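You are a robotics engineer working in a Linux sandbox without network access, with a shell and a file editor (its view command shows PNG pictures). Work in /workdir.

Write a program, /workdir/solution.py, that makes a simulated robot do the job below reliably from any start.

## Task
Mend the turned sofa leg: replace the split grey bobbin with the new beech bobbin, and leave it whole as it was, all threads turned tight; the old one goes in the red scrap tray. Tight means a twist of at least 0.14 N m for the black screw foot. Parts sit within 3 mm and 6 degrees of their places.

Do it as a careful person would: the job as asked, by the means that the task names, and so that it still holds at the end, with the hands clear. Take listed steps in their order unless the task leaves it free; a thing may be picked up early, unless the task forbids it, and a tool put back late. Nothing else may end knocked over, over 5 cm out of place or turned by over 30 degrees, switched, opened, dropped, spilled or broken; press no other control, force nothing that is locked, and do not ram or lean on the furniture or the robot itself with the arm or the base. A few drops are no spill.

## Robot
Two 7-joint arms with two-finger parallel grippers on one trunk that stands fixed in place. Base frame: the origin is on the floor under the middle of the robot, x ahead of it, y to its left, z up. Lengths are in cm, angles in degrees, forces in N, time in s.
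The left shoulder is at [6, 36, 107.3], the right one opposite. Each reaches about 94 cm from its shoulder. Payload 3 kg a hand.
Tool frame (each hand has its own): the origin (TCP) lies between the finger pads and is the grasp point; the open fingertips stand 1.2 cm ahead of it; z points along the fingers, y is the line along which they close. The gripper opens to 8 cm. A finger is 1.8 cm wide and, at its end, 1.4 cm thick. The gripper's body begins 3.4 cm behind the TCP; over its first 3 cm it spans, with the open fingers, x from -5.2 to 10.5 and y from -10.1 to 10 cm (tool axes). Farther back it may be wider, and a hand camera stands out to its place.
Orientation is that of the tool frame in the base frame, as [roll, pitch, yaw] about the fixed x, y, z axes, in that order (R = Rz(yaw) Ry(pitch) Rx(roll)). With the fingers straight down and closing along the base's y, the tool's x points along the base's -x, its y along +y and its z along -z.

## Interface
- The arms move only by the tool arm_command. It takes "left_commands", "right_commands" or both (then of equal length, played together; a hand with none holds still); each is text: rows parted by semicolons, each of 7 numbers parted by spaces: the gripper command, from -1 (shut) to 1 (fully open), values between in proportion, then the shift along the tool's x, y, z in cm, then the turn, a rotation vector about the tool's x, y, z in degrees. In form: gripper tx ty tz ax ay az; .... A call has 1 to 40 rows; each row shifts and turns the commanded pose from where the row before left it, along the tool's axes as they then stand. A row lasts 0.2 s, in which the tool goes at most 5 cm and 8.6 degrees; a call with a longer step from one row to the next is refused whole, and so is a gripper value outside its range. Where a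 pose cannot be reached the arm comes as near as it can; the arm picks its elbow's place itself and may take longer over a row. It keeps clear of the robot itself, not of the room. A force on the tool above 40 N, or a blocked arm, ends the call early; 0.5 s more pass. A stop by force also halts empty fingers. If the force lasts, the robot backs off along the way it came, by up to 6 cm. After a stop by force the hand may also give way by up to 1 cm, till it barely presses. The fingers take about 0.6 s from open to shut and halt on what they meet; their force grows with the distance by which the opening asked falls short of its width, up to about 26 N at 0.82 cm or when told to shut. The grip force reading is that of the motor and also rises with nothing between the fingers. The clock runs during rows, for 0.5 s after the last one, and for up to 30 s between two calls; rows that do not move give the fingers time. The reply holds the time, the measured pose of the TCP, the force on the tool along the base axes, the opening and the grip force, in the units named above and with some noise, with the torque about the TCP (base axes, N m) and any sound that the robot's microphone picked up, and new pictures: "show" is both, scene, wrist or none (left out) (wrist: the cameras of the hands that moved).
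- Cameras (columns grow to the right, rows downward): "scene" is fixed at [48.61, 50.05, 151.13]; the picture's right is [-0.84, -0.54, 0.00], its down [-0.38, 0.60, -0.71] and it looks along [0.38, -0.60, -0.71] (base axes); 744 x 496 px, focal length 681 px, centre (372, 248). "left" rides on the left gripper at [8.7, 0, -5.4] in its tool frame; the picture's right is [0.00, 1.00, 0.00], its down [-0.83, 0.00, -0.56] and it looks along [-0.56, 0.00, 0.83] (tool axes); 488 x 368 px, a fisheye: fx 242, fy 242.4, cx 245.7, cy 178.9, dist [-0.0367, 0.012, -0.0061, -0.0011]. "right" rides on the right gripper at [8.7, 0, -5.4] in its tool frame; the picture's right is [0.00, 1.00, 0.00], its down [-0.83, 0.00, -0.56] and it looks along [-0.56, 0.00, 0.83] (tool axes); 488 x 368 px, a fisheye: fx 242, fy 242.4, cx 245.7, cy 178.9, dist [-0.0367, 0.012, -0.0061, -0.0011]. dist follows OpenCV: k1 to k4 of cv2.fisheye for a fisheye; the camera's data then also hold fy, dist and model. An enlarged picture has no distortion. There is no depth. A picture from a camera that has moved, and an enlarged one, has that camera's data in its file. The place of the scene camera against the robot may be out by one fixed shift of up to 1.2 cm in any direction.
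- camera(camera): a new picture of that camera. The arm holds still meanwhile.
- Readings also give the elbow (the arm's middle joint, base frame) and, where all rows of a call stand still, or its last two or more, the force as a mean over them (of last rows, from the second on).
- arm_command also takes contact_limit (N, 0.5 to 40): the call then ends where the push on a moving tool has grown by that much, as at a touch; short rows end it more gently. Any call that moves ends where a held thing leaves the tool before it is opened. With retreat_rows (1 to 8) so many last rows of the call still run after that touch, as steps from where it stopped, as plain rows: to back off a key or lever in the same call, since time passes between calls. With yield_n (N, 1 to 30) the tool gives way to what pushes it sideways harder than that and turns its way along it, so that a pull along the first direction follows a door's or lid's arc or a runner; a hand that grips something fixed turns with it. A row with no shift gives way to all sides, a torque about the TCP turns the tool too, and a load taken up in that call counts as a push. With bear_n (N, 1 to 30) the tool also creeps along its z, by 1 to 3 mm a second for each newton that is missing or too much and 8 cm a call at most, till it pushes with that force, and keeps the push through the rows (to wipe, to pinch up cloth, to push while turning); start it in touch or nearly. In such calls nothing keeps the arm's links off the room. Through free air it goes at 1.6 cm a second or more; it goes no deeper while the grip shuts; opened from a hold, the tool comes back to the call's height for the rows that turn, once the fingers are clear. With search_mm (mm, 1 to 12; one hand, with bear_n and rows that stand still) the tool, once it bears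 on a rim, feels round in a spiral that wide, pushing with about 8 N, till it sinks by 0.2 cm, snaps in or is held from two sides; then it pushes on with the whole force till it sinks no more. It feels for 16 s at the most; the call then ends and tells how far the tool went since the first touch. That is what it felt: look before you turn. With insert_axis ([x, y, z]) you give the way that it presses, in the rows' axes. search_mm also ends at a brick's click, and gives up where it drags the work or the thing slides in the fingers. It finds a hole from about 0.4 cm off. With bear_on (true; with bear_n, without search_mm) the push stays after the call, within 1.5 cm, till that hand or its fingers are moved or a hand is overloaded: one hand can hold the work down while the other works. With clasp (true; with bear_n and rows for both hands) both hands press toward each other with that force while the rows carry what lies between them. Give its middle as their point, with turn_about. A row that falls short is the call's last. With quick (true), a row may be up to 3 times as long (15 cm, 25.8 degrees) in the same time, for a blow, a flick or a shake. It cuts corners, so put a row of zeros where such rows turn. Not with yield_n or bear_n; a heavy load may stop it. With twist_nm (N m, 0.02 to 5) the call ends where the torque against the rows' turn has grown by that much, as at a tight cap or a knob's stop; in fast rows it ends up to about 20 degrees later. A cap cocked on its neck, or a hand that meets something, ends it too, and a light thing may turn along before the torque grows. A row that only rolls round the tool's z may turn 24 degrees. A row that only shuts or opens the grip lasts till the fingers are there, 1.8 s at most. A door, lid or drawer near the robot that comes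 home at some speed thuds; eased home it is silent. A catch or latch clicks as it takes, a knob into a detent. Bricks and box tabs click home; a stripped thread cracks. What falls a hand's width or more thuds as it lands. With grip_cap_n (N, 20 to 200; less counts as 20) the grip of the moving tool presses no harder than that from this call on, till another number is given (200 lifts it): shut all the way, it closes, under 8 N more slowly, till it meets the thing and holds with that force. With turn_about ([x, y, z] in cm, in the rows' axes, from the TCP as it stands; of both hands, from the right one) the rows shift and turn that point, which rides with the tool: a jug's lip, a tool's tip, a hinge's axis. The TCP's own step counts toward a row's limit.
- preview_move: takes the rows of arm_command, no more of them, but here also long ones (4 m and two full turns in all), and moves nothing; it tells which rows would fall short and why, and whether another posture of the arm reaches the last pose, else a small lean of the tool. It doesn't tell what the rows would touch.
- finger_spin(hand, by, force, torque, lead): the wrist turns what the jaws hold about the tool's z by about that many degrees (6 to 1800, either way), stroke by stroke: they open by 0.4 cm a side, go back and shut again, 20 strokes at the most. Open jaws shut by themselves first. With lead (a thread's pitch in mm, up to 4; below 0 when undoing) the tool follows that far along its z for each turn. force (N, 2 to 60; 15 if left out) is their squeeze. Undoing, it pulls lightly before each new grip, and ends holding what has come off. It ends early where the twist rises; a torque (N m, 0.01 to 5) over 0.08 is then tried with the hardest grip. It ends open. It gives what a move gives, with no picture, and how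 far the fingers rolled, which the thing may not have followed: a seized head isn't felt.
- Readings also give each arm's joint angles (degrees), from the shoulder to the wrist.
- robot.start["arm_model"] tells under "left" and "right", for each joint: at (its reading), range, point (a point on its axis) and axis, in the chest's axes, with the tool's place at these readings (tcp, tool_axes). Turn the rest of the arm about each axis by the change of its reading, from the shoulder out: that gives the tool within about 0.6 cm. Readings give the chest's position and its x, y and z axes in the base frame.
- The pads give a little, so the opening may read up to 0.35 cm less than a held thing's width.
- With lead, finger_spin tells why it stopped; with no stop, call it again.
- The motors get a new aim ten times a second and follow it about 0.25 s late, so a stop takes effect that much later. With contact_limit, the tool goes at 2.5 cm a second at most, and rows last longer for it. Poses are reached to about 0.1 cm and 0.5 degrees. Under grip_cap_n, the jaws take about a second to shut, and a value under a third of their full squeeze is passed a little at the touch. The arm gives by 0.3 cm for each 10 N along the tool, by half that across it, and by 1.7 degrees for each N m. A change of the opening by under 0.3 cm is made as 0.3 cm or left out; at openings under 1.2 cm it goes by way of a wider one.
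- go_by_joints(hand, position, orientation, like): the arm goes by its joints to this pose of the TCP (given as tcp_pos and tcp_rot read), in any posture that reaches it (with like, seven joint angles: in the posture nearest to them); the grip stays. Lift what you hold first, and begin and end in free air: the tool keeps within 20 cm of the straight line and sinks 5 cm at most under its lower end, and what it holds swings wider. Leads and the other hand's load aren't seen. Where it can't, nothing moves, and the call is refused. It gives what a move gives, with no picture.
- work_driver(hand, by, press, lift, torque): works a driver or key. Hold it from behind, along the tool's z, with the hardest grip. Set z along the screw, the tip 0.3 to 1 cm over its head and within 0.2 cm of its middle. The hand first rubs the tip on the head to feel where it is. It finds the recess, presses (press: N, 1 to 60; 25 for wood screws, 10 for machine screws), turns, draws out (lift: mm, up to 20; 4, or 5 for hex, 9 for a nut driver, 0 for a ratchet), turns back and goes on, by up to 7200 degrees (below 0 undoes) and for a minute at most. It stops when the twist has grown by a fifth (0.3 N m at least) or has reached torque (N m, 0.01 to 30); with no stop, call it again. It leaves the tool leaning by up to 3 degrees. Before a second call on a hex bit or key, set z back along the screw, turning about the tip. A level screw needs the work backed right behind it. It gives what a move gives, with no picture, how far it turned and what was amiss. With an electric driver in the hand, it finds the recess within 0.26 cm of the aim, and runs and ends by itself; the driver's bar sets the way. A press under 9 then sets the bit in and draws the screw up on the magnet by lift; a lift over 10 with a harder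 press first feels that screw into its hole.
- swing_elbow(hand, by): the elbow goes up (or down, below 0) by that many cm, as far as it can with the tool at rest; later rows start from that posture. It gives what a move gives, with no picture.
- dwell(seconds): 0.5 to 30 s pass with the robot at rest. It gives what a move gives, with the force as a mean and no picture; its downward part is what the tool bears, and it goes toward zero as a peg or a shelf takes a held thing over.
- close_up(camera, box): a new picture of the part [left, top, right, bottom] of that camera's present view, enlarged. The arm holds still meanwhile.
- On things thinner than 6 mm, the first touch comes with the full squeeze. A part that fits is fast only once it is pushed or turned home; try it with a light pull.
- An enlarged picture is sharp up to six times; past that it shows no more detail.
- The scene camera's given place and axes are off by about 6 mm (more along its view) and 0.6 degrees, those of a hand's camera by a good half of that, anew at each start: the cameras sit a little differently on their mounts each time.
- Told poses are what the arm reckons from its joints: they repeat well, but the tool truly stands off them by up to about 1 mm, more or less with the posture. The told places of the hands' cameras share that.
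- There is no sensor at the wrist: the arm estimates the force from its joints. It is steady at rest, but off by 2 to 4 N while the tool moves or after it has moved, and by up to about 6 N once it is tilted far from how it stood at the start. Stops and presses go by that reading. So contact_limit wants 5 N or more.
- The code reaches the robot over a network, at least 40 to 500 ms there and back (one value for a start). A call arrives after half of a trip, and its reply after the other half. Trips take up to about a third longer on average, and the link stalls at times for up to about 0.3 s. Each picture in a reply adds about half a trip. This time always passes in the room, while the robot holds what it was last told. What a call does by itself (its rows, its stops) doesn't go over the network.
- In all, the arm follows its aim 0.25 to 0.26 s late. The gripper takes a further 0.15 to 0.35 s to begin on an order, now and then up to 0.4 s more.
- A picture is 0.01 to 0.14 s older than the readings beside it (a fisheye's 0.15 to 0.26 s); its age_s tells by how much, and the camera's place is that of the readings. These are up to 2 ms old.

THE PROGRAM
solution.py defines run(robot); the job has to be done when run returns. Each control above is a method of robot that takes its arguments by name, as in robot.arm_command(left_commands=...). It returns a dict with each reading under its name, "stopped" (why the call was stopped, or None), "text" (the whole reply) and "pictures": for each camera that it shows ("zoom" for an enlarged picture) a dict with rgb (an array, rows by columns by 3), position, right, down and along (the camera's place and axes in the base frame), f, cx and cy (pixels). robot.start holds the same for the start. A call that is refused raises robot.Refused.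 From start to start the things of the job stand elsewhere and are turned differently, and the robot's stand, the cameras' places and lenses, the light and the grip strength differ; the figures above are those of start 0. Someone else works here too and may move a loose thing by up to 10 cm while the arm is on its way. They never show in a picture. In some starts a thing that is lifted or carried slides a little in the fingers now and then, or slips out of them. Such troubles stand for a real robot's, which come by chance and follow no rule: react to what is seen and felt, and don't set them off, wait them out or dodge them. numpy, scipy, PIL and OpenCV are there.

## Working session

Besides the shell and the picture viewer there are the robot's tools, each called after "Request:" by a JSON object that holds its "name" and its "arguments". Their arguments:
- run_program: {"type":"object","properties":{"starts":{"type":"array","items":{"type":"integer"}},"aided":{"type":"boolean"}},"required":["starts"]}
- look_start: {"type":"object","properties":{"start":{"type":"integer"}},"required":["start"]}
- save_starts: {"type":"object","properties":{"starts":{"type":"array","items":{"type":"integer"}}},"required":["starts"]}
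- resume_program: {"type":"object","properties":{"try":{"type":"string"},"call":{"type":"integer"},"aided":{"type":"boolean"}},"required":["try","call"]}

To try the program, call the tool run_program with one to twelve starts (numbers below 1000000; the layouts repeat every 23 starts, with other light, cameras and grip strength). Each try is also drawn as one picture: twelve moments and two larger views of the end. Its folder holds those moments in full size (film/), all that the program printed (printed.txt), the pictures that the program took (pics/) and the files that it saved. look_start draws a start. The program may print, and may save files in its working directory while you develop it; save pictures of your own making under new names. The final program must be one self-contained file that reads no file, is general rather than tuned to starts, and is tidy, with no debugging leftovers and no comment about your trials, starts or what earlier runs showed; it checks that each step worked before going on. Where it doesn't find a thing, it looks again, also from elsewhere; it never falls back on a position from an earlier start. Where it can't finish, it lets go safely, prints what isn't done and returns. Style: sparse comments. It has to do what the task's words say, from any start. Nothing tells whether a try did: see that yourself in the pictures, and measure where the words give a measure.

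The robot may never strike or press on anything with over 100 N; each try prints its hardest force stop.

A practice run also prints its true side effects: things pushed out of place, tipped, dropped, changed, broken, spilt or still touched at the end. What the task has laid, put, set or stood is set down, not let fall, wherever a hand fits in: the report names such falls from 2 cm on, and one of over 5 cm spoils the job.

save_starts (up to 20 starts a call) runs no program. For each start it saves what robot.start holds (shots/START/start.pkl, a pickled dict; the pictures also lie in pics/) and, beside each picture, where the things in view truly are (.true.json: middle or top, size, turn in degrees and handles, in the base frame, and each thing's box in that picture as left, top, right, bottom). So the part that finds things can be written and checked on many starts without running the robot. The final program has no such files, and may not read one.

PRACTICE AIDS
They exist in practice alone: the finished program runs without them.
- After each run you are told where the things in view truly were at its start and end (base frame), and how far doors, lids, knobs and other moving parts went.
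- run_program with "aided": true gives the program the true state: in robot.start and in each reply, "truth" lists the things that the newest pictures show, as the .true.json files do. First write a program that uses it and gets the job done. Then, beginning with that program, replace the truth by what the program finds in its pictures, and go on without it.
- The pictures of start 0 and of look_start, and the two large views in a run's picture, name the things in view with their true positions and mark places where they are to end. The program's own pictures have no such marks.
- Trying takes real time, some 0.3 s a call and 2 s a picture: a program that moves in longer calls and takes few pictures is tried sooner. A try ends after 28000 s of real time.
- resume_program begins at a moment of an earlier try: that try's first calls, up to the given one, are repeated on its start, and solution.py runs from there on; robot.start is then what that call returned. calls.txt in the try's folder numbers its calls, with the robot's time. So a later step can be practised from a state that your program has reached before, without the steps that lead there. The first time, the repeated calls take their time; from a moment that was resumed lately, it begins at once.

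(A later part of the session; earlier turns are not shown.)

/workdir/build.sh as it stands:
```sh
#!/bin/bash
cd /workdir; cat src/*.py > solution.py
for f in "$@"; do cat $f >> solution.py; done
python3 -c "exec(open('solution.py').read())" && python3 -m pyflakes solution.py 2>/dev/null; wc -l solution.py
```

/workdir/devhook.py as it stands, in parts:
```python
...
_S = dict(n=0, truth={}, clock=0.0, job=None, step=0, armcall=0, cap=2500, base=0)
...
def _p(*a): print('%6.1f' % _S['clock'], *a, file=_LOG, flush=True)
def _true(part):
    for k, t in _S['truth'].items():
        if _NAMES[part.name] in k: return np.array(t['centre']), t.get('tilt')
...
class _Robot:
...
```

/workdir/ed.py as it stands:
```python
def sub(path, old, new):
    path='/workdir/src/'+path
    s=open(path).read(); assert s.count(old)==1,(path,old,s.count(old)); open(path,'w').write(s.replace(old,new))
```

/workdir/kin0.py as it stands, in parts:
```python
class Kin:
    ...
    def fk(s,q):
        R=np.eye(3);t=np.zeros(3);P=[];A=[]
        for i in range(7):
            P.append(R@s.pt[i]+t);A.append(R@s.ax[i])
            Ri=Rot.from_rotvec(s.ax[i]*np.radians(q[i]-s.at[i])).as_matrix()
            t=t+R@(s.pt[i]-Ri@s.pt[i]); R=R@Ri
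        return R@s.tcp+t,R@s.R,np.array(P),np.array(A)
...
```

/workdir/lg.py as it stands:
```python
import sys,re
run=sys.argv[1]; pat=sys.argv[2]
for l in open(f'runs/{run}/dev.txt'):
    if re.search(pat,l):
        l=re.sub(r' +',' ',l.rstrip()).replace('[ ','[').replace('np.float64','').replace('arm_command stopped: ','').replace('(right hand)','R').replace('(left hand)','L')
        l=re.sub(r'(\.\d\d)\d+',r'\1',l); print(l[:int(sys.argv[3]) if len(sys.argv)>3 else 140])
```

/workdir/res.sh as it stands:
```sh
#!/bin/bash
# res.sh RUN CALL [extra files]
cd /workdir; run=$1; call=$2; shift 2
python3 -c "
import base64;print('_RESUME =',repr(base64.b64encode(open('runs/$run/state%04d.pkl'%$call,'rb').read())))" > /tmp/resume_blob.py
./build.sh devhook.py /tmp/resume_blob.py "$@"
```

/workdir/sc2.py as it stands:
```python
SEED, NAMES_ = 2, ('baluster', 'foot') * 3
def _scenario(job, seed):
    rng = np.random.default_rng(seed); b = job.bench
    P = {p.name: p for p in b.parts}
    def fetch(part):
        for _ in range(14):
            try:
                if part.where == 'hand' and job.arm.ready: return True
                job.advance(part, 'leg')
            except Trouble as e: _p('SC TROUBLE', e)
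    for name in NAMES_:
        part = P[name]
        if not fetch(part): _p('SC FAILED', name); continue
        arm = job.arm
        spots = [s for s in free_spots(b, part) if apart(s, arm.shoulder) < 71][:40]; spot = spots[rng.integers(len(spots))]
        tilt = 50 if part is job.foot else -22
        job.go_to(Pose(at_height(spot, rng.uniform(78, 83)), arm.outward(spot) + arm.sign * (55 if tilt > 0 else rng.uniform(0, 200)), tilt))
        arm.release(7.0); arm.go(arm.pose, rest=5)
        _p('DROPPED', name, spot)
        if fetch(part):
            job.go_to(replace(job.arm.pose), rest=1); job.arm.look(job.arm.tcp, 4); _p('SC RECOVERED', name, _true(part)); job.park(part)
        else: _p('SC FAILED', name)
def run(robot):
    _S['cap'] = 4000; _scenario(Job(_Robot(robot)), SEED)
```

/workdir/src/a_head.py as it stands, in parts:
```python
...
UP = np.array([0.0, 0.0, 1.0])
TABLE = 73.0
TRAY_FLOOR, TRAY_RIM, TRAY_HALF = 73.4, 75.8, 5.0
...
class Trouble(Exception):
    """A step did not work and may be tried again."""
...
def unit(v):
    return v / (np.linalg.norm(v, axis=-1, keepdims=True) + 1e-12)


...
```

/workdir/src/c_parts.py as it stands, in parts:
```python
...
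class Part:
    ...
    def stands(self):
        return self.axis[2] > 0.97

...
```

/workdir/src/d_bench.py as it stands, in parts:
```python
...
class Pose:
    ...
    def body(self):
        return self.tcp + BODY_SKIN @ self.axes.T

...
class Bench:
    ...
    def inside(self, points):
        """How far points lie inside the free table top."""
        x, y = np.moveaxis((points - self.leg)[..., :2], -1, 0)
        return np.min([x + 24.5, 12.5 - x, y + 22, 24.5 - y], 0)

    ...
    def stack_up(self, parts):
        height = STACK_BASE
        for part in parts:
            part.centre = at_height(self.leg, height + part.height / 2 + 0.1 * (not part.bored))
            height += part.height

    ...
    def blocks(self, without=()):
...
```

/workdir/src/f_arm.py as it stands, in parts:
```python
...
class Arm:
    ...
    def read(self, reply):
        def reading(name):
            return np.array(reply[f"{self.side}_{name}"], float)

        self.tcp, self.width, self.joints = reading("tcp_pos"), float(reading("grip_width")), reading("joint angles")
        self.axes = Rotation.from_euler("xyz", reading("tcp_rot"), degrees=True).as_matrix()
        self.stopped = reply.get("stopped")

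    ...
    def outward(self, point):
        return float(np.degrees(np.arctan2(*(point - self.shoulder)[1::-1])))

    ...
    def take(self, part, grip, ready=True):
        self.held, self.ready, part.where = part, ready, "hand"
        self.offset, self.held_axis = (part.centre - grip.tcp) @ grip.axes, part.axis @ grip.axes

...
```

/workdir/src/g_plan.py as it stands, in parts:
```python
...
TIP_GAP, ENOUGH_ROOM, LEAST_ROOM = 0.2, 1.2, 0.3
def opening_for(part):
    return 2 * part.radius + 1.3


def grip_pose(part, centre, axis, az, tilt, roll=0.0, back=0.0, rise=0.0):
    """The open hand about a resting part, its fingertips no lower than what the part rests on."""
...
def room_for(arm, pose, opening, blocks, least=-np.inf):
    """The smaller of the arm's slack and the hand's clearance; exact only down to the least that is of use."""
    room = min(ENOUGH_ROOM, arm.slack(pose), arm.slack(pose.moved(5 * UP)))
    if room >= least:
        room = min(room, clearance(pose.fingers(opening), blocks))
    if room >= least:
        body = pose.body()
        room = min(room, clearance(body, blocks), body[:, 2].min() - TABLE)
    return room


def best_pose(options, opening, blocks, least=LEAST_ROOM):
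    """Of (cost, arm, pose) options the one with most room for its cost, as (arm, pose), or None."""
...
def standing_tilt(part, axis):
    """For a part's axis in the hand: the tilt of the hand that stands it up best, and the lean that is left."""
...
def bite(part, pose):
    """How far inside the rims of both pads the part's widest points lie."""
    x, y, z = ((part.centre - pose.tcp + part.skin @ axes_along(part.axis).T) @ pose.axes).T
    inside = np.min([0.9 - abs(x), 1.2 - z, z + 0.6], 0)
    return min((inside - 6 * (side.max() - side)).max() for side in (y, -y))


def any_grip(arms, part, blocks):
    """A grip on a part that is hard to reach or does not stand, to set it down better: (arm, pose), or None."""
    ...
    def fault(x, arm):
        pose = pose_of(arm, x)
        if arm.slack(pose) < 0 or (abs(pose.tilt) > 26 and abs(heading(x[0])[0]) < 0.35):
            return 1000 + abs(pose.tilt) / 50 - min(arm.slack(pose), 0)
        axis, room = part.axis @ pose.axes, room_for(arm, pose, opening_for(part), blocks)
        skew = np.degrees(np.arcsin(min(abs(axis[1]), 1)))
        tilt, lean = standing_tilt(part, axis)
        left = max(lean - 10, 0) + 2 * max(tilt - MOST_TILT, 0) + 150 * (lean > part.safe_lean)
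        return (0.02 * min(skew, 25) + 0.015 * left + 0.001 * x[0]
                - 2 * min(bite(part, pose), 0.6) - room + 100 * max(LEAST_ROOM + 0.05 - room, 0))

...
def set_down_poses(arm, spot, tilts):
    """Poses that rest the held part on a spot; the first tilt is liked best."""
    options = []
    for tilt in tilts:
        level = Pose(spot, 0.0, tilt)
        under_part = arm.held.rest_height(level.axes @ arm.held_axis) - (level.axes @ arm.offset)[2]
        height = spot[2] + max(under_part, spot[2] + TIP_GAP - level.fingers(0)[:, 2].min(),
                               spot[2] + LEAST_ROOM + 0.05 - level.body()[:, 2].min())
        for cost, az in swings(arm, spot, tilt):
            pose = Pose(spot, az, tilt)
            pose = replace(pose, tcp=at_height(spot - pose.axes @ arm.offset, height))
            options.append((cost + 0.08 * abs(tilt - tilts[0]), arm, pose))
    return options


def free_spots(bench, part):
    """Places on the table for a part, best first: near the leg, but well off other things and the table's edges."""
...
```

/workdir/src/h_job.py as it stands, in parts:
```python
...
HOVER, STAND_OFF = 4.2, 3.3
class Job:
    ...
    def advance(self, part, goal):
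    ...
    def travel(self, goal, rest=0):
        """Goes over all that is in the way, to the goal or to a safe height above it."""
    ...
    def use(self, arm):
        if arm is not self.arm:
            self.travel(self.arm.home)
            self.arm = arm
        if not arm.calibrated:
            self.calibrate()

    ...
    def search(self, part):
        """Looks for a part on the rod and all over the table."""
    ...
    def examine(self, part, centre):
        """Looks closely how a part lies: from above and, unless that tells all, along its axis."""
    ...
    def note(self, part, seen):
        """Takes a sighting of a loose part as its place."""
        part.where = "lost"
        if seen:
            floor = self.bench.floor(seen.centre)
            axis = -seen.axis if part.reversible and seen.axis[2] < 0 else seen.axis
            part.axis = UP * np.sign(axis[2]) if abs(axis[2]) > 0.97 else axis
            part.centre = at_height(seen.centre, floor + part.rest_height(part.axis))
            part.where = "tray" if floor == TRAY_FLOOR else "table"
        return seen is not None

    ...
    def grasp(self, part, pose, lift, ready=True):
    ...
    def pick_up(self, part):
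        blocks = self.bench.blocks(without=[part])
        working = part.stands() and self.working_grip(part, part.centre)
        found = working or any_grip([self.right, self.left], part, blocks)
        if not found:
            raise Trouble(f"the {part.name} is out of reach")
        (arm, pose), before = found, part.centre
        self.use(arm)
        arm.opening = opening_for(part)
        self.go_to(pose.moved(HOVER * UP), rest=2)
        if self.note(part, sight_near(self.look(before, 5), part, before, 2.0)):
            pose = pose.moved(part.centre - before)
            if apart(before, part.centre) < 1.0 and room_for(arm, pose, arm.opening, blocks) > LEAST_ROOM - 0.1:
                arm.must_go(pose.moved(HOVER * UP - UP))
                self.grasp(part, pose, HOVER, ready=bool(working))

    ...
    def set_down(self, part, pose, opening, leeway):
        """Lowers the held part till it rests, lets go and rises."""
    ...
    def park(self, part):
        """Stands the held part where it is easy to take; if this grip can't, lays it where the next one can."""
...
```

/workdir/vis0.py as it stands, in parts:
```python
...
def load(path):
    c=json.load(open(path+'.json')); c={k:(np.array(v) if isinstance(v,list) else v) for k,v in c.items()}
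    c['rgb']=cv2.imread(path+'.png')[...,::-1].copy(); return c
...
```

```bash
cd /workdir; cat > t21.py <<'E'
from dev import *
class R: start=pickle.load(open('shots/0/start.pkl','rb'))
for ly in (1.5,-8.5):
  for x,dy in ((68,-12),(70,0),(80,-12),(82,10),(72,14),(62,5),(84,-5)):
    j=Job(R); b=j.bench; b.leg=np.r_[76.5,ly,0]; b.stack_up(j.stack)
    for p in j.stack: p.where='hand'
    j.new.where='hand'
    p=j.stack[2]; p.where='table'; p.centre=np.r_[x,ly+dy,74.3]; p.axis=-UP; blocks=b.blocks([p]); t0=time.time()
    f=any_grip([j.right,j.left],p,blocks)
    if not f: print(ly,x,dy,None); continue
    arm,pose=f; tl=standing_tilt(p,p.axis@pose.axes)
    arm.take(p,pose,False)
    ok=[]
    for s in free_spots(b,p)[:150:3]:
        g=best_pose(set_down_poses(arm,s,[tl[0]]),opening_for(p),b.blocks(),0.3)
        if g: ok.append((s,g[1]))
    print(ly,x,dy,arm.side,'sw %.0f t %.0f r %.0f z %.2f'%(arm.sign*(pose.az-arm.outward(pose.tcp)),pose.tilt,pose.roll,pose.tcp[2]),'bite %.2f room %.2f'%(bite(p,pose),room_for(arm,pose,5.5,blocks)),np.array(tl),len(ok),
      ok and (ok[0][0],ok[0][1].tcp[2],round(arm.sign*(ok[0][1].az-arm.outward(ok[0][0])))),'%.0fs'%(time.time()-t0))
E
python3 t21.py
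```

```text
1.5 68 -12 right sw 25 t -33 r -0 z 75.25 bite 0.60 room 1.20 [75.   71.96] 50 (array([66.5,  2. , 73. ]), np.float64(77.2081285937418), 24) 16s
1.5 70 0 left sw 199 t -33 r -0 z 75.30 bite 0.62 room 1.20 [75.   71.68] 50 (array([66.5,  2. , 73. ]), np.float64(77.2081285937418), 24) 20s
1.5 80 -12 right sw 129 t -33 r 0 z 75.29 bite 0.62 room 1.20 [75.  71.7] 50 (array([66.5,  2. , 73. ]), np.float64(77.2081285937418), 24) 15s
1.5 82 10 left sw 139 t -33 r -1 z 75.21 bite 0.60 room 1.15 [75.   71.98] 50 (array([66.5,  2. , 73. ]), np.float64(77.2081285937418), 24) 13s
1.5 72 14 left sw 44 t -33 r -0 z 75.29 bite 0.62 room 1.20 [75.   71.69] 50 (array([66.5,  2. , 73. ]), np.float64(77.2081285937418), 24) 20s
1.5 62 5 left sw -23 t -33 r -0 z 75.29 bite 0.60 room 1.20 [75.  71.7] 50 (array([66.5,  2. , 73. ]), np.float64(77.2081285937418), 24) 16s
1.5 84 -5 right sw 28 t 22 r 6 z 75.12 bite 0.60 room 1.20 [-24.   133.98] 47 (array([66.5,  2. , 73. ]), np.float64(75.24323827086967), 140) 14s
-8.5 68 -12 right sw -3 t -33 r -0 z 75.30 bite 0.63 room 1.20 [75.  71.7] 50 (array([66.5, -8. , 73. ]), np.float64(77.2081285937418), 24) 19s
-8.5 70 0 right sw 191 t -33 r 0 z 75.30 bite 0.61 room 1.20 [75.   71.67] 50 (array([66.5, -8. , 73. ]), np.float64(77.2081285937418), 24) 21s
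-8.5 80 -12 right sw 122 t -33 r -0 z 75.29 bite 0.62 room 1.20 [75.   71.74] 50 (array([66.5, -8. , 73. ]), np.float64(77.2081285937418), 24) 10s
-8.5 82 10 left sw 146 t -33 r -1 z 75.22 bite 0.60 room 1.15 [75.   71.92] 49 (array([66.5, -8. , 73. ]), np.float64(77.2081285937418), 18) 16s
-8.5 72 14 right sw 130 t -33 r -0 z 75.30 bite 0.60 room 1.20 [75.   71.68] 50 (array([66.5, -8. , 73. ]), np.float64(77.2081285937418), 24) 18s
-8.5 62 5 right sw -23 t -33 r -0 z 75.29 bite 0.65 room 1.20 [75.   71.76] 50 (array([66.5, -8. , 73. ]), np.float64(77.2081285937418), 24) 15s
-8.5 84 -5 right sw 193 t -19 r 0 z 75.13 bite 0.60 room 1.20 [ 50.   111.35] 50 (array([66.5, -8. , 73. ]), np.float64(74.92475980396763), 24) 9s
```

```bash
cd /workdir; python3 - <<'E'
from ed import sub
sub('g_plan.py','body[:, 2].min() - TABLE)','3 * (body[:, 2].min() - TABLE))')
sub('g_plan.py','spot[2] + LEAST_ROOM + 0.05 - level.body()','spot[2] + 0.35 - level.body()')
sub('g_plan.py','''        return (0.02 * min(skew, 25) + 0.015 * left''','''        return (0.02 * min(skew, 25) + 0.015 * left''')
E
sed -i "s/^SEED, NAMES_ = .*/SEED, NAMES_ = 2, ('baluster', 'foot', 'baluster', 'baluster', 'foot', 'baluster')/" sc2.py; ./res.sh 021_start16 156 sc2.py
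```

```text
1498 solution.py
```

Request:
{"name": "resume_program", "arguments": {"try": "021_start16", "call": 156, "aided": true}}

```text
start 16: the program ran to its end; ended at 2976 s after 985 calls; force stops 0; side effects: leg vase on the floor; picture: runs/026_start16/film.png
truly, at the start (base frame, cm): new beech bobbin middle [83.8, 3.9, 74.2], turned -29.0 degrees; dark leg collar middle [76.5, 1.5, 77.8], turned -90.0 degrees; grey leg baluster middle [76.5, 1.5, 79.6], turned -90.0 degrees; white leg bead middle [76.5, 1.5, 81.5], turned -90.0 degrees; brass leg ferrule middle [76.5, 1.5, 82.6], turned -90.0 degrees; black screw foot middle [76.5, 1.5, 84.1], turned -90.0 degrees; split grey bobbin middle [76.5, 1.5, 76.0], turned -90.0 degrees; scrap tray top [81.5, -13.6, 73.4], turned -92.0 degrees; green velvet swatch middle [64.0, 28.8, 74.4], turned -90.0 degrees; teal corduroy swatch middle [62.0, 36.4, 74.4], turned -90.0 degrees; brass post cap middle [60.0, 42.8, 73.6], turned -90.0 degrees; ribbed card rest middle [72.0, 32.6, 73.6], turned -90.0 degrees; brass post cap middle [60.0, 47.6, 73.6], turned -90.0 degrees; red canvas swatch middle [78.0, 28.8, 74.4], turned -90.0 degrees; blue twill swatch middle [78.2, 36.4, 74.4], turned -90.0 degrees; pink linen swatch middle [63.3, 54.0, 74.4], turned -90.0 degrees
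truly, at the end (base frame, cm): new beech bobbin middle [76.5, 1.5, 76.0], turned -48.0 degrees; dark leg collar middle [60.5, -2.4, 73.5], turned -98.0 degrees; grey leg baluster middle [49.8, -28.0, 1.7], turned -166.0 degrees; white leg bead middle [68.0, 9.7, 73.6], turned -88.0 degrees; brass leg ferrule middle [68.0, -5.5, 73.5], turned -92.0 degrees; black screw foot middle [68.1, 2.1, 73.9], turned -21.0 degrees; split grey bobbin middle [81.8, -13.5, 74.6], turned -160.0 degrees; scrap tray top [81.8, -13.6, 73.4], turned -91.0 degrees; red scrap tray middle [81.8, -13.6, 74.4], turned -91.0 degrees; sofa leg leaflet middle [99.2, 1.5, 86.3], turned -90.0 degrees; red canvas swatch middle [78.0, 28.8, 74.4], turned -90.0 degrees; brass post cap middle [60.0, 42.8, 73.6], turned -90.0 degrees; teal corduroy swatch middle [62.0, 36.4, 74.4], turned -90.0 degrees; brass post cap middle [60.0, 47.6, 73.6], turned -90.0 degrees; green velvet swatch middle [64.0, 28.8, 74.4], turned -90.0 degrees; ribbed card rest middle [72.0, 32.6, 73.6], turned -90.0 degrees
```

```bash
cd /workdir; python3 lg.py 026_start16 'DROPPED|SC |TROUBLE|any_grip|set_down|grasp|sight_closely|stopped|heard|sound' 150 | head -120
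```

```text
 337.6 grasp baluster [75.52 14. 74.7 ] az-12 t40 r0 left call 5
 352.7 DROPPED baluster [72.49 14. 73. ]
 369.0 sight_closely baluster [74.33 13.25 73.48] ax[-0.02 0.02 -1. ] share 0.81 mis 0.27 err [-0.07 -0.15 -0.82] tilt 0 3.5s
 374.5 sight_closely baluster [74.34 13.28 74.23] ax[-0.01 0.06 1. ] share 0.74 mis 0.26 err [-0.06 -0.12 -0.07] tilt 0 6.6s
 395.5 grasp baluster [74.27 13.36 74.7 ] az-12 t40 r0 right call 26
 403.2 SC RECOVERED baluster (array([74.4, 13.4, 78.7]), 1)
 403.2 set_down baluster [75.39 14.01 74.7 ] az-6 t40 r0 right call 33
 415.2 grasp foot [66.51 1.93 74.4 ] az32 t0 r0 right call 42
 426.7 DROPPED foot [63.49 -11.5 73. ]
 451.2 sight_closely foot [65.31 -12.46 73.87] ax[-0.08 -0.04 1. ] share 1.00 mis 0.17 err [0.01 0.04 -0.03] tilt 0 2.7s
 456.1 sight_closely foot [65.28 -12.51 73.75] ax[-0. 0.04 1. ] share 0.98 mis 0.17 err [-0.02 -0.01 -0.15] tilt 0 5.2s
 464.8 grasp foot [65.28 -12.51 74.4 ] az22 t0 r0 right call 65
 471.5 SC RECOVERED foot (array([65.4, -12.5, 78.2]), 1)
 471.5 set_down foot [67.99 2. 74.4 ] az32 t0 r0 right call 71
 493.9 grasp baluster [75.33 14. 74.7 ] az-12 t40 r0 left call 81
 506.7 DROPPED baluster [61.99 17. 73. ]
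 524.2 sight_closely baluster [59.71 16.41 73.53] ax[0.02 0.03 -1. ] share 0.79 mis 0.35 err [0.01 0.01 -0.77] tilt 0 3.7s
 532.4 sight_closely baluster [59.7 16.4 74.23] ax[-0. -0.02 1. ] share 0.78 mis 0.14 err [0. -0. -0.07] tilt 0 6.5s
 551.2 grasp baluster [59.62 16.35 74.7 ] az44 t40 r0 right call 104
 558.7 SC RECOVERED baluster (array([59.7, 16.4, 78.5]), 0)
 558.7 set_down baluster [75.39 14.01 74.7 ] az-6 t40 r0 right call 111
 581.0 grasp baluster [75.42 13.98 74.7 ] az-12 t40 r0 left call 121
 593.8 DROPPED baluster [69.49 18.5 73. ]
 605.0 sight_closely baluster [68.12 16.17 73.51] ax[-0. -0.02 -1. ] share 0.83 mis 0.28 err [0.02 -0.03 -0.79] tilt 0 3.6s
 613.1 sight_closely baluster [68.1 16.16 74.21] ax[-0.01 -0.03 1. ] share 0.78 mis 0.26 err [0. -0.04 -0.09] tilt 0 5.3s
 630.9 grasp baluster [68.04 16.12 74.7 ] az46 t40 r0 right call 142
 638.6 SC RECOVERED baluster (array([68.2, 16.2, 78.6]), 1)
 638.6 set_down baluster [75.39 14.01 74.7 ] az-6 t40 r0 right call 149
 651.3 grasp foot [67.93 1.98 74.4 ] az31 t0 r0 right call 158
 663.2 DROPPED foot [70.99 -13. 73. ]
 673.0 sight_closely foot [72.78 -12.31 74.53] ax[0.69 0.72 0. ] share 1.00 mis 0.29 err [-0.02 -0.01 0.03] tilt 90 3.0s
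 678.1 sight_closely foot [72.78 -12.33 74.56] ax[-0.69 -0.72 0.01] share 0.96 mis 0.29 err [-0.02 -0.03 0.06] tilt 90 5.3s
 678.1 any_grip ('right', 'bite 0.60', 'room 1.20', 'lean', ((50.0), (24.81)))
 714.2 grasp foot [72.5 -12.48 75.12] az-155 t-24 r-7 right call 177
 719.2 set_down foot [67.58 2.07 74.93] az-10 t50 r0 right call 180
 733.6 sight_closely foot [67.68 1.96 73.72] ax[-0. 0.1 1. ] share 1.00 mis 0.25 err [-0.02 -0.24 -0.18] tilt 0 2.7s
 740.8 sight_closely foot [67.74 2.04 74.13] ax[-0.07 0.02 1. ] share 0.73 mis 0.08 err [0.04 -0.16 0.23] tilt 0 4.5s
 750.0 grasp foot [67.64 2.18 74.4 ] az32 t0 r0 right call 192
 757.7 SC RECOVERED foot (array([67.7, 2.2, 78.1]), 0)
 757.7 set_down foot [67.99 2. 74.4 ] az32 t0 r0 right call 199
 769.7 grasp baluster [75.34 14.02 74.7 ] az-6 t40 r0 right call 208
 780.9 call 214 heard: thud, thud
 782.6 DROPPED baluster [58.99 8. 73. ]
 801.9 sight_closely baluster None true [49.8 -28. 1.7] tilt 131 3.3s
 813.2 sight_closely baluster None true [49.8 -28. 1.7] tilt 131 2.9s
 823.9 sight_closely baluster None true [49.8 -28. 1.7] tilt 131 3.0s
 835.3 sight_closely baluster None true [49.8 -28. 1.7] tilt 131 3.9s
 848.1 sight_closely baluster None true [49.8 -28. 1.7] tilt 131 4.1s
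 860.3 sight_closely baluster None true [49.8 -28. 1.7] tilt 131 4.2s
 877.3 sight_closely baluster None true [49.8 -28. 1.7] tilt 131 2.9s
 890.0 sight_closely baluster None true [49.8 -28. 1.7] tilt 131 3.8s
 900.9 sight_closely baluster None true [49.8 -28. 1.7] tilt 131 3.5s
 914.4 sight_closely baluster None true [49.8 -28. 1.7] tilt 131 3.7s
 925.9 sight_closely baluster [91.74 -8.58 75.08] ax[-0.98 0.17 0.08] share 0.70 mis 0.40 err [41.94 19.42 73.38] tilt 131 3.1s
 931.2 sight_closely baluster None true [49.8 -28. 1.7] tilt 131 5.9s
 944.5 sight_closely baluster [91.92 -8.91 74.6 ] ax[0.99 -0.11 -0.02] share 0.71 mis 0.39 err [42.12 19.09 72.9 ] tilt 131 3.8s
 950.3 sight_closely baluster None true [49.8 -28. 1.7] tilt 131 5.6s
 950.3 TROUBLE in search the baluster is nowhere to be seen
 950.3 SC TROUBLE the baluster is nowhere to be seen
 966.4 sight_closely baluster None true [49.8 -28. 1.7] tilt 131 3.8s
 978.9 sight_closely baluster None true [49.8 -28. 1.7] tilt 131 3.0s
 989.3 sight_closely baluster None true [49.8 -28. 1.7] tilt 131 3.3s
1002.0 sight_closely baluster None true [49.8 -28. 1.7] tilt 131 3.7s
1014.1 sight_closely baluster None true [49.8 -28. 1.7] tilt 131 3.8s
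1025.2 sight_closely baluster None true [49.8 -28. 1.7] tilt 131 3.8s
1050.2 sight_closely baluster None true [49.8 -28. 1.7] tilt 131 3.1s
1061.5 sight_closely baluster None true [49.8 -28. 1.7] tilt 131 3.7s
1080.7 sight_closely baluster None true [49.8 -28. 1.7] tilt 131 2.9s
1086.8 TROUBLE in search the baluster is nowhere to be seen
1086.8 SC TROUBLE the baluster is nowhere to be seen
1099.7 sight_closely baluster None true [49.8 -28. 1.7] tilt 131 2.9s
1110.4 sight_closely baluster None true [49.8 -28. 1.7] tilt 131 3.8s
1121.0 sight_closely baluster None true [49.8 -28. 1.7] tilt 131 3.0s
1131.8 sight_closely baluster None true [49.8 -28. 1.7] tilt 131 3.0s
1143.5 sight_closely baluster None true [49.8 -28. 1.7] tilt 131 3.5s
1154.2 sight_closely baluster None true [49.8 -28. 1.7] tilt 131 2.7s
1169.0 sight_closely baluster None true [49.8 -28. 1.7] tilt 131 2.9s
1180.7 sight_closely baluster None true [49.8 -28. 1.7] tilt 131 2.9s
1190.7 sight_closely baluster None true [49.8 -28. 1.7] tilt 131 2.6s
1202.7 sight_closely baluster None true [49.8 -28. 1.7] tilt 131 3.2s
1214.7 sight_closely baluster None true [49.8 -28. 1.7] tilt 131 2.9s
1226.7 sight_closely baluster [92.06 -8.69 74.87] ax[0.98 0.18 0.03] share 0.68 mis 0.43 err [42.26 19.31 73.17] tilt 131 3.3s
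1232.0 sight_closely baluster None true [49.8 -28. 1.7] tilt 131 6.1s
1232.0 TROUBLE in search the baluster is nowhere to be seen
1232.0 SC TROUBLE the baluster is nowhere to be seen
1248.5 sight_closely baluster None true [49.8 -28. 1.7] tilt 131 2.8s
1258.8 sight_closely baluster None true [49.8 -28. 1.7] tilt 131 2.8s
1269.6 sight_closely baluster None true [49.8 -28. 1.7] tilt 131 3.3s
1281.0 sight_closely baluster None true [49.8 -28. 1.7] tilt 131 2.7s
1291.0 sight_closely baluster None true [49.8 -28. 1.7] tilt 131 2.7s
1301.0 sight_closely baluster None true [49.8 -28. 1.7] tilt 131 3.3s
1311.9 sight_closely baluster None true [49.8 -28. 1.7] tilt 131 2.9s
1329.7 sight_closely baluster None true [49.8 -28. 1.7] tilt 131 3.3s
1340.8 sight_closely baluster None true [49.8 -28. 1.7] tilt 131 3.5s
1354.0 sight_closely baluster None true [49.8 -28. 1.7] tilt 131 3.8s
1365.7 sight_closely baluster None true [49.8 -28. 1.7] tilt 131 3.0s
1376.0 sight_closely baluster [91.99 -8.67 74.89] ax[0.99 0.15 -0.03] share 0.66 mis 0.44 err [42.19 19.33 73.19] tilt 131 3.2s
1381.3 sight_closely baluster None true [49.8 -28. 1.7] tilt 131 5.6s
1381.3 TROUBLE in search the baluster is nowhere to be seen
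1381.3 SC TROUBLE the baluster is nowhere to be seen
1396.8 sight_closely baluster None true [49.8 -28. 1.7] tilt 131 3.3s
1408.5 sight_closely baluster None true [49.8 -28. 1.7] tilt 131 2.8s
1419.8 sight_closely baluster None true [49.8 -28. 1.7] tilt 131 4.2s
1433.5 sight_closely baluster None true [49.8 -28. 1.7] tilt 131 4.5s
1445.9 sight_closely baluster None true [49.8 -28. 1.7] tilt 131 3.2s
1456.1 sight_closely baluster None true [49.8 -28. 1.7] tilt 131 3.6s
1469.4 sight_closely baluster None true [49.8 -28. 1.7] tilt 131 3.9s
1481.2 sight_closely baluster None true [49.8 -28. 1.7] tilt 131 2.9s
1493.7 sight_closely baluster None true [49.8 -28. 1.7] tilt 131 2.9s
1504.0 sight_closely baluster None true [49.8 -28. 1.7] tilt 131 2.7s
1521.4 sight_closely baluster [91.77 -8.1 74.99] ax[-0.97 -0.11 -0.22] share 0.65 mis 0.36 err [41.97 19.9 73.29] tilt 131 3.4s
1526.8 sight_closely baluster None true [49.8 -28. 1.7] tilt 131 7.6s
1537.0 TROUBLE in search the baluster is nowhere to be seen
1537.0 SC TROUBLE the baluster is nowhere to be seen
1551.3 sight_closely baluster None true [49.8 -28. 1.7] tilt 131 3.4s
1563.7 sight_closely baluster None true [49.8 -28. 1.7] tilt 131 3.0s
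1574.6 sight_closely baluster None true [49.8 -28. 1.7] tilt 131 3.5s
1586.7 sight_closely baluster None true [49.8 -28. 1.7] tilt 131 4.2s
1598.8 sight_closely baluster None true [49.8 -28. 1.7] tilt 131 3.5s
1611.1 sight_closely baluster None true [49.8 -28. 1.7] tilt 131 2.9sException ignored on flushing sys.stdout:
BrokenPipeError: [Errno 32] Broken pipe
```

```bash
cd /workdir; cat > sc4.py <<'E'
def _scenario(job):
    b = job.bench; part = job.stack[2]
    def fetch(part):
        for _ in range(24):
            try:
                if part.where == 'table' and part.stands(): return True
                job.advance(part, 'leg')
            except Trouble as e: _p('SC TROUBLE', e)
    for k, spot in enumerate(([70, 17, TABLE], [72, -13, TABLE], [80, 13, TABLE])):
        arm = job.right; job.use(arm); arm.opening = opening_for(part)
        pose = best_pose([(0, arm, grip_pose(part, part.centre, UP, arm.outward(part.centre) - s, -33, rise=0.5)) for s in range(120, 241, 10)], arm.opening, b.blocks([part]))[1]
        job.travel(pose); job.grasp(part, pose, HOVER, False)
        pose = best_pose(set_down_poses(arm, np.array(spot, float), [75]), arm.opening, b.blocks())
        if pose is None: _p('SC no pose'); job.park(part); continue
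        job.set_down(part, pose[1], arm.opening + 5.5, 1.5)
        job.examine(part, part.centre); _p('DROPPED', _true(part))
        _p('SC RECOVERED' if fetch(part) else 'SC FAILED', _true(part))
def run(robot):
    _S['cap'] = 1700; _scenario(Job(_Robot(robot)))
E
python3 - <<'E'
from ed import sub
sub('h_job.py','''        part.where = "lost"
        if seen:
''','''        part.where = "lost"
        if seen and self.bench.inside(seen.centre) > -2:
''')
sub('h_job.py','''            part.where = "tray" if floor == TRAY_FLOOR else "table"
        return seen is not None''','''            part.where = "tray" if floor == TRAY_FLOOR else "table"
        return part.where != "lost"''')
sub('h_job.py','''        if not found:
            raise Trouble(f"the {part.name} is out of reach")''','''        if not found:
            part.where = "lost"
            raise Trouble(f"the {part.name} is out of reach")''')
E
./res.sh 021_start16 156 sc4.py
```

```text
1494 solution.py
```

Request:
{"name": "resume_program", "arguments": {"try": "021_start16", "call": 156, "aided": true}}

```text
start 16: the program crashed; ended at 510 s after 60 calls; force stops 1, the hardest at 40 N; side effects: leg vase is still touched; pressed on wall bench with the arm or base; picture: runs/027_start16/film.png
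truly, at the start (base frame, cm): new beech bobbin middle [83.8, 3.9, 74.2], turned -29.0 degrees; dark leg collar middle [76.5, 1.5, 77.8], turned -90.0 degrees; grey leg baluster middle [76.5, 1.5, 79.6], turned -90.0 degrees; white leg bead middle [76.5, 1.5, 81.5], turned -90.0 degrees; brass leg ferrule middle [76.5, 1.5, 82.6], turned -90.0 degrees; black screw foot middle [76.5, 1.5, 84.1], turned -90.0 degrees; split grey bobbin middle [76.5, 1.5, 76.0], turned -90.0 degrees; scrap tray top [81.5, -13.6, 73.4], turned -92.0 degrees; green velvet swatch middle [64.0, 28.8, 74.4], turned -90.0 degrees; teal corduroy swatch middle [62.0, 36.4, 74.4], turned -90.0 degrees; brass post cap middle [60.0, 42.8, 73.6], turned -90.0 degrees; ribbed card rest middle [72.0, 32.6, 73.6], turned -90.0 degrees; brass post cap middle [60.0, 47.6, 73.6], turned -90.0 degrees; red canvas swatch middle [78.0, 28.8, 74.4], turned -90.0 degrees; blue twill swatch middle [78.2, 36.4, 74.4], turned -90.0 degrees; pink linen swatch middle [63.3, 54.0, 74.4], turned -90.0 degrees
truly, at the end (base frame, cm): dark leg collar middle [60.5, -2.4, 73.5], turned -98.0 degrees; grey leg baluster middle [37.7, 38.1, 103.3], turned 148.0 degrees; white leg bead middle [68.0, 9.7, 73.6], turned -88.0 degrees; brass leg ferrule middle [68.0, -5.5, 73.5], turned -92.0 degrees; black screw foot middle [66.5, 2.0, 73.9], turned 66.0 degrees; split grey bobbin middle [81.6, -13.5, 74.6], turned -160.0 degrees; scrap tray top [81.5, -13.6, 73.4], turned -92.0 degrees; green velvet swatch middle [64.0, 28.8, 74.4], turned -90.0 degrees; red canvas swatch middle [78.0, 28.8, 74.4], turned -90.0 degrees; ribbed card rest middle [72.0, 32.6, 73.6], turned -90.0 degrees; teal corduroy swatch middle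 [62.0, 36.4, 74.4], turned -90.0 degrees; blue twill swatch middle [78.2, 36.4, 74.4], turned -90.0 degrees; brass post cap middle [60.0, 42.8, 73.6], turned -90.0 degrees; sample book back board middle [74.2, 45.2, 76.0], turned -90.0 degrees; brass post cap middle [60.0, 47.6, 73.6], turned -90.0 degrees; red scrap tray middle [81.5, -13.6, 74.4], turned -92.0 degrees
Traceback (most recent call last):
  File "solution.py", line 1494, in run
    _S['cap'] = 1700; _scenario(Job(_Robot(robot)))
                      ~~~~~~~~~^^^^^^^^^^^^^^^^^^^^
  File "solution.py", line 1487, in _scenario
    job.travel(pose); job.grasp(part, pose, HOVER, False)
                      ~~~~~~~~~^^^^^^^^^^^^^^^^^^^^^^^^^^
  File "solution.py", line 1434, in g
    try: r = f(self, *a, **k)
             ~^^^^^^^^^^^^^^^
  File "solution.py", line 1141, in grasp
    raise Trouble(f"the fingers missed the {part.name}")
<run_path>.Trouble: the fingers missed the baluster
```

```bash
cd /workdir; python3 lg.py 027_start16 'DROPPED|SC |TROUBLE|any_grip|set_down|grasp|sight_closely|stopped|heard|sound' 150 | head -70
```

```text
 333.6 grasp baluster [75.54 13.99 75.2 ] az-174 t-33 r0 right call 1
 340.8 set_down baluster [69.22 16.59 77.21] az28 t75 r0 right call 4
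 368.8 sight_closely baluster None true [67.3 16.4 74.3] tilt 180 6.0s
 368.8 DROPPED (array([67.3, 16.4, 74.3]), 180)
 386.9 sight_closely baluster [67.26 16.38 74.42] ax[-0.01 0. -1. ] share 0.88 mis 0.32 err [-0.04 -0.02 0.12] tilt 180 4.4s
 393.4 sight_closely baluster [67.26 16.38 74.36] ax[-0.02 0.01 -1. ] share 0.83 mis 0.11 err [-0.04 -0.02 0.06] tilt 180 10.0s
 393.4 any_grip ('left', 'bite 0.60', 'room 1.20', 'lean', ((71.0), (71.99)))
 436.3 grasp baluster [67.14 16.41 75.19] az-30 t-37 r-0 left call 26
 442.1 set_down baluster [74.68 15.39 76.8 ] az8 t71 r0 left call 30
 446.5 call 31 6 L: the arm was blocked (forearm on something ou [74.86, 15.07, 82.01]
 446.5 TROUBLE in set_down the left arm did not get where it should
 446.5 TROUBLE in park the left arm did not get where it should
 446.5 SC TROUBLE the left arm did not get where it should
 446.5 set_down baluster [74.68 15.39 76.8 ] az8 t71 r0 left call 31
 448.6 call 32 L: the arm was blocked (forearm on something out [74.81, 15.47, 83.08]
 448.6 TROUBLE in set_down the left arm did not get where it should
 448.6 TROUBLE in park the left arm did not get where it should
 448.6 SC TROUBLE the left arm did not get where it should
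 448.6 set_down baluster [74.68 15.39 76.8 ] az8 t71 r0 left call 32
 451.1 call 33 L: the arm was blocked (forearm on something out [74.69, 15.34, 83.55]
 451.1 TROUBLE in set_down the left arm did not get where it should
 451.1 TROUBLE in park the left arm did not get where it should
 451.1 SC TROUBLE the left arm did not get where it should
 451.1 set_down baluster [74.68 15.39 76.8 ] az8 t71 r0 left call 33
 454.0 call 34 L: the arm was blocked (forearm on something out [74.68, 15.13, 83.67]
 454.0 TROUBLE in set_down the left arm did not get where it should
 454.0 TROUBLE in park the left arm did not get where it should
 454.0 SC TROUBLE the left arm did not get where it should
 454.0 set_down baluster [74.68 15.39 76.8 ] az8 t71 r0 left call 34
 457.0 call 35 L: the arm was blocked (forearm on something out [74.67, 15.2, 83.79]
 457.0 TROUBLE in set_down the left arm did not get where it should
 457.0 TROUBLE in park the left arm did not get where it should
 457.0 SC TROUBLE the left arm did not get where it should
 457.0 set_down baluster [74.68 15.39 76.8 ] az8 t71 r0 left call 35
 459.5 call 36 L: the arm was blocked (forearm on something out [74.51, 15.07, 83.76]
 459.5 TROUBLE in set_down the left arm did not get where it should
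 459.5 TROUBLE in park the left arm did not get where it should
 459.5 SC TROUBLE the left arm did not get where it should
 459.5 set_down baluster [74.68 15.39 76.8 ] az8 t71 r0 left call 36
 462.2 call 37 L: the arm was blocked (forearm on something out [74.63, 14.45, 84.07]
 462.2 TROUBLE in set_down the left arm did not get where it should
 462.2 TROUBLE in park the left arm did not get where it should
 462.2 SC TROUBLE the left arm did not get where it should
 462.2 set_down baluster [74.68 15.39 76.8 ] az8 t71 r0 left call 37
 464.0 call 38 L: the arm was blocked (forearm on something out [74.68, 14.84, 82.68]
 464.0 TROUBLE in set_down the left arm did not get where it should
 464.0 TROUBLE in park the left arm did not get where it should
 464.0 SC TROUBLE the left arm did not get where it should
 464.0 set_down baluster [74.68 15.39 76.8 ] az8 t71 r0 left call 38
 465.7 call 39 L: the arm was blocked (forearm on something out [74.76, 14.56, 82.79]
 465.7 TROUBLE in set_down the left arm did not get where it should
 465.7 TROUBLE in park the left arm did not get where it should
 465.7 SC TROUBLE the left arm did not get where it should
 465.7 set_down baluster [74.68 15.39 76.8 ] az8 t71 r0 left call 39
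 467.8 call 40 L: the arm was blocked; the commanded pose is no [74.79, 14.67, 82.96]
 467.8 TROUBLE in set_down the left arm did not get where it should
 467.8 TROUBLE in park the left arm did not get where it should
 467.8 SC TROUBLE the left arm did not get where it should
 467.8 set_down baluster [74.68 15.39 76.8 ] az8 t71 r0 left call 40
 469.0 call 41 L: the arm was blocked (forearm on something out [74.82, 14.66, 82.84]
 469.0 TROUBLE in set_down the left arm did not get where it should
 469.0 TROUBLE in park the left arm did not get where it should
 469.0 SC TROUBLE the left arm did not get where it should
 469.0 set_down baluster [74.68 15.39 76.8 ] az8 t71 r0 left call 41
 470.7 call 42 L: the arm was blocked; the commanded pose is no [74.84, 14.99, 82.73]
 470.7 TROUBLE in set_down the left arm did not get where it should
 470.7 TROUBLE in park the left arm did not get where it should
 470.7 SC TROUBLE the left arm did not get where it should
 470.7 set_down baluster [74.68 15.39 76.8 ] az8 t71 r0 left call 42
 472.3 call 43 L: the arm was blocked; the commanded pose is no [74.84, 15.1, 82.68]
```

```bash
cd /workdir; cat kin0.py | head -40; sed -n '28,33p' runs/027_start16/joints.txt | cut -c1-200; python3 - <<'E'
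import pickle
s=pickle.load(open('shots/0/start.pkl','rb'))
for side in ('left',):
    m=s['arm_model'][side]
    print(m if not isinstance(m,dict) else {k:(v if k!='joints' else len(v)) for k,v in m.items()})
E
```

```text
class Kin:
    def __init__(s,start,side):
        m=start['arm_model'][side]
        C=np.array(start['chest axes']).T; c=np.array(start['chest position'])
        s.at=np.array(m['at']); s.lo,s.hi=np.array(m['range']).T
        s.pt=np.array(m['point'])@C.T+c; s.ax=np.array(m['axis'])@C.T; s.ax/=np.linalg.norm(s.ax,axis=1)[:,None]
        s.tcp=C@np.array(m['tcp'])+c; s.R=C@np.array(m['tool_axes']).T
    def fk(s,q):
        R=np.eye(3);t=np.zeros(3);P=[];A=[]
        for i in range(7):
            P.append(R@s.pt[i]+t);A.append(R@s.ax[i])
            Ri=Rot.from_rotvec(s.ax[i]*np.radians(q[i]-s.at[i])).as_matrix()
            t=t+R@(s.pt[i]-Ri@s.pt[i]); R=R@Ri
        return R@s.tcp+t,R@s.R,np.array(P),np.array(A)
    def ik(s,p,R,q0,it=100):
        q=np.array(q0,float)
        for k in range(it):
            pp,RR,P,A=s.fk(q)
            e=np.r_[np.array(p)-pp,20*Rot.from_matrix(R@RR.T).as_rotvec()]
            if np.linalg.norm(e)<0.02: return q,0
            J=np.r_[np.cross(A,pp-P).T,20*A.T]
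            dq=np.degrees(J.T@np.linalg.solve(J@J.T+4*np.eye(6),e))
            q=np.clip(q+dq*min(1,15/np.abs(dq).max()),s.lo+3,s.hi-3)
        return q,np.linalg.norm(e)
34 454.0 arm_c l [74.68 15.13 83.67] err [ 0.   -0.26  2.92] az8 t71 [  70   79  -52  108   36  -29 -139] [ 23   8 109] [ 0 -1 -1] 4.03
35 457.0 arm_c l [74.67 15.2  83.79] err [-0.01 -0.19  3.04] az8 t71 [  70   78  -52  108   36  -30 -138] [ 23   8 109] [ 1  0 -1] 4.03
36 459.5 arm_c l [74.51 15.07 83.76] err [-0.17 -0.32  3.01] az8 t71 [  71   79  -53  108   36  -29 -138] [ 23   8 108] [ 1  1 -1] 4.03
37 462.2 arm_c l [74.63 14.45 84.07] err [-0.05 -0.94  3.32] az8 t71 [  71   79  -53  108   34  -30 -136] [ 23   8 108] [ 0  0 -1] 4.03
38 464.0 arm_c l [74.68 14.84 82.68] err [ 0.   -0.55  1.9 ] az8 t71 [  71   82  -53  107   36  -28 -136] [ 23   8 107] [2 0 0] 4.03
39 465.7 arm_c l [74.76 14.56 82.79] err [ 0.08 -0.83  2.03] az8 t71 [  72   82  -54  106   37  -28 -135] [ 22   8 107] [ 0  0 -2] 4.03
{'at': [7.08, -13.88, 7.86, 135.81, 2.17, 57.81, 13.58], 'range': [[-164.0, 164.0], [-99.0, 99.0], [-164.0, 164.0], [6.0, 174.0], [-164.0, 164.0], [-33.0, 179.0], [-209.0, 119.0]], 'point': [[6.0, 36.0, 0.0], [6.0, 36.0, 0.0], [-1.52, 36.93, 30.68], [6.21, 34.84, 32.64], [42.04, 25.88, 19.26], [42.04, 25.88, 19.26], [50.62, 23.82, 8.58]], 'axis': [[0.0, 0.0, -1.0], [0.1233, 0.9924, 0.0], [0.2381, -0.0296, -0.9708], [0.254, 0.9667, 0.0328], [-0.8242, 0.1985, 0.5304], [0.2346, 0.9721, 0.0007], [-0.0028, -0.0001, 1.0]], 'slides': [False, False, False, False, False, False, False], 'tcp': [50.65, 23.82, -1.42], 'tool_axes': [[-1.0, -0.0002, -0.0028], [-0.0002, 1.0, 0.0001], [0.0028, 0.0001, -1.0]]}
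```

```bash
cd /workdir; cat > t22.py <<'E'
from dev import *
import re
Rot=Rotation
exec(open('kin0.py').read())
s=pickle.load(open('shots/0/start.pkl','rb'))
class R: start=s
K={k[0]:Kin(s,k) for k in ('left','right')}; A={k[0]:Arm(R,k) for k in ('left','right')}
rows=[]
for r in sorted(glob.glob('runs/01[5-9]*')+glob.glob('runs/02[0-7]*')):
    try: L=open(r+'/joints.txt').readlines()
    except: continue
    for l in L:
        m=re.findall(r'\[([^\]]*)\]',l); w=l.split()
        try: q=np.array(m[2].split(),float); assert len(q)==7
        except: continue
        sd=w[3]; p,Rm,P,Ax=K[sd].fk(q); tcp=np.array(m[0].split(),float)
        if np.linalg.norm(p-tcp)>3: continue
        z=Rm[:,2]; back=p-20.7*z; ts=A[sd].shoulder-back; est=back+8.8*unit(ts-(ts@z)*z)
        rows.append((r[5:],w[0],sd,tcp,P[4]+tcp-p,est+tcp-p,q,re.search(r'az\S+ t\S+',l).group(0)))
print(len(rows))
err=np.array([r[4]-r[5] for r in rows]); low=np.array([r[4][2] for r in rows])
print('err z pct',np.percentile(err[low<88,2],[0,1,10,50,90,100]))
seen=set()
for r in sorted(rows,key=lambda r:r[4][2]):
    if r[4][0]>48:
        k=(r[0],r[7])
        if k in seen: continue
        seen.add(k); print(*r)
        if len(seen)>16: break
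E
python3 t22.py
```

```text
4719
err z pct [-6.76 -6.64 -0.99  0.4   1.53  2.76]
027_start16 31 l [74.86 15.07 82.01] [52.67 18.61 82.94] [54.79 22.03 89.39] [  66.   77.  -48.  106.   32.  -33. -139.] az8 t71
023_start16 277 l [70.68 16.93 75.54] [50.62 21.21 84.77] [51.26 22.07 85.65] [  60.   67.  -42.  114.    7.  -25. -128.] az8 t50
017_start49 128 l [83.74 14.93 74.59] [64.28 19.67 84.82] [64.41 20.22 84.8 ] [  15.   67.    1.   79.    4.   -6. -184.] az-15 t40
017_start54 137 l [82.45 11.36 74.6 ] [64.01 19.18 84.84] [63.52 17.71 84.96] [  10.   67.    8.   80.  -11.   -6. -182.] az-24 t40
017_start46 73 r [66.43 -8.54 74.73] [ 50.82 -21.17  84.87] [ 48.19 -17.1   84.73] [  28.   52.   -9.  114.  -23.  -29. -161.] az30 t40
021_start16 74 r [67.91 -5.52 74.71] [ 50.01 -14.57  84.91] [ 49.93 -14.39  84.91] [  26.   54.    0.  110.   -1.  -24. -180.] az26 t40
017_start68 123 l [83.17  7.52 74.67] [64.79 15.45 84.92] [64.53 14.73 85.  ] [  13.   70.    9.   73.   -6.   -2. -188.] az-26 t40
023_start16 6 l [75.49 14.01 74.66] [56.24 19.44 84.95] [56.36 19.78 84.99] [  26.   58.   -9.  101.    2.  -18. -170.] az-12 t40
022_start16 6 l [75.5  14.05 74.67] [56.37 19.8  85.01] [56.49 20.13 85.04] [  26.   58.   -8.  101.    2.  -18. -170.] az-12 t40
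017_start56 91 r [69.36 17.   74.72] [55.09  2.98 85.01] [54.03  4.09 84.93] [  38.   70.    1.   72.  -12.   -2. -170.] az40 t40
021_start16 177 l [75.47 13.99 74.7 ] [56.25 19.49 85.01] [56.44 20.   85.07] [  26.   58.   -8.  101.    3.  -18. -171.] az-12 t40
017_start53 104 r [ 67.9  -12.99  74.64] [ 50.43 -22.64  85.02] [ 48.94 -19.85  84.62] [  30.   52.  -14.  116.  -15.  -29. -159.] az20 t40
022_start16 107 r [67.61  9.43 74.71] [48.36  4.02 85.02] [50.92  0.42 86.81] [  72.   72.  -38.   86.   40.    3. -160.] az6 t40
017_start68 81 r [ 76.97 -15.06  74.73] [ 58.18 -21.92  85.02] [ 57.78 -20.78  84.97] [  18.   58.   -3.   98.   -7.  -16. -172.] az16 t40
021_start16 83 r [67.9   9.61 74.73] [51.65 -2.06 85.03] [51.66 -2.05 85.03] [  45.   62.  -10.   91.    0.  -12. -167.] az30 t40
017_start49 93 r [72.27 16.86 74.72] [56.58  4.51 85.08] [56.13  4.96 84.91] [  46.   75.  -13.   62.   -6.    4. -154.] az27 t40
017_start49 211 r [67.92 -5.6  74.63] [ 50.58 -15.38  85.11] [ 49.87 -14.27  84.87] [  38.   54.  -14.  110.   -7.  -23. -158.] az20 t40
```

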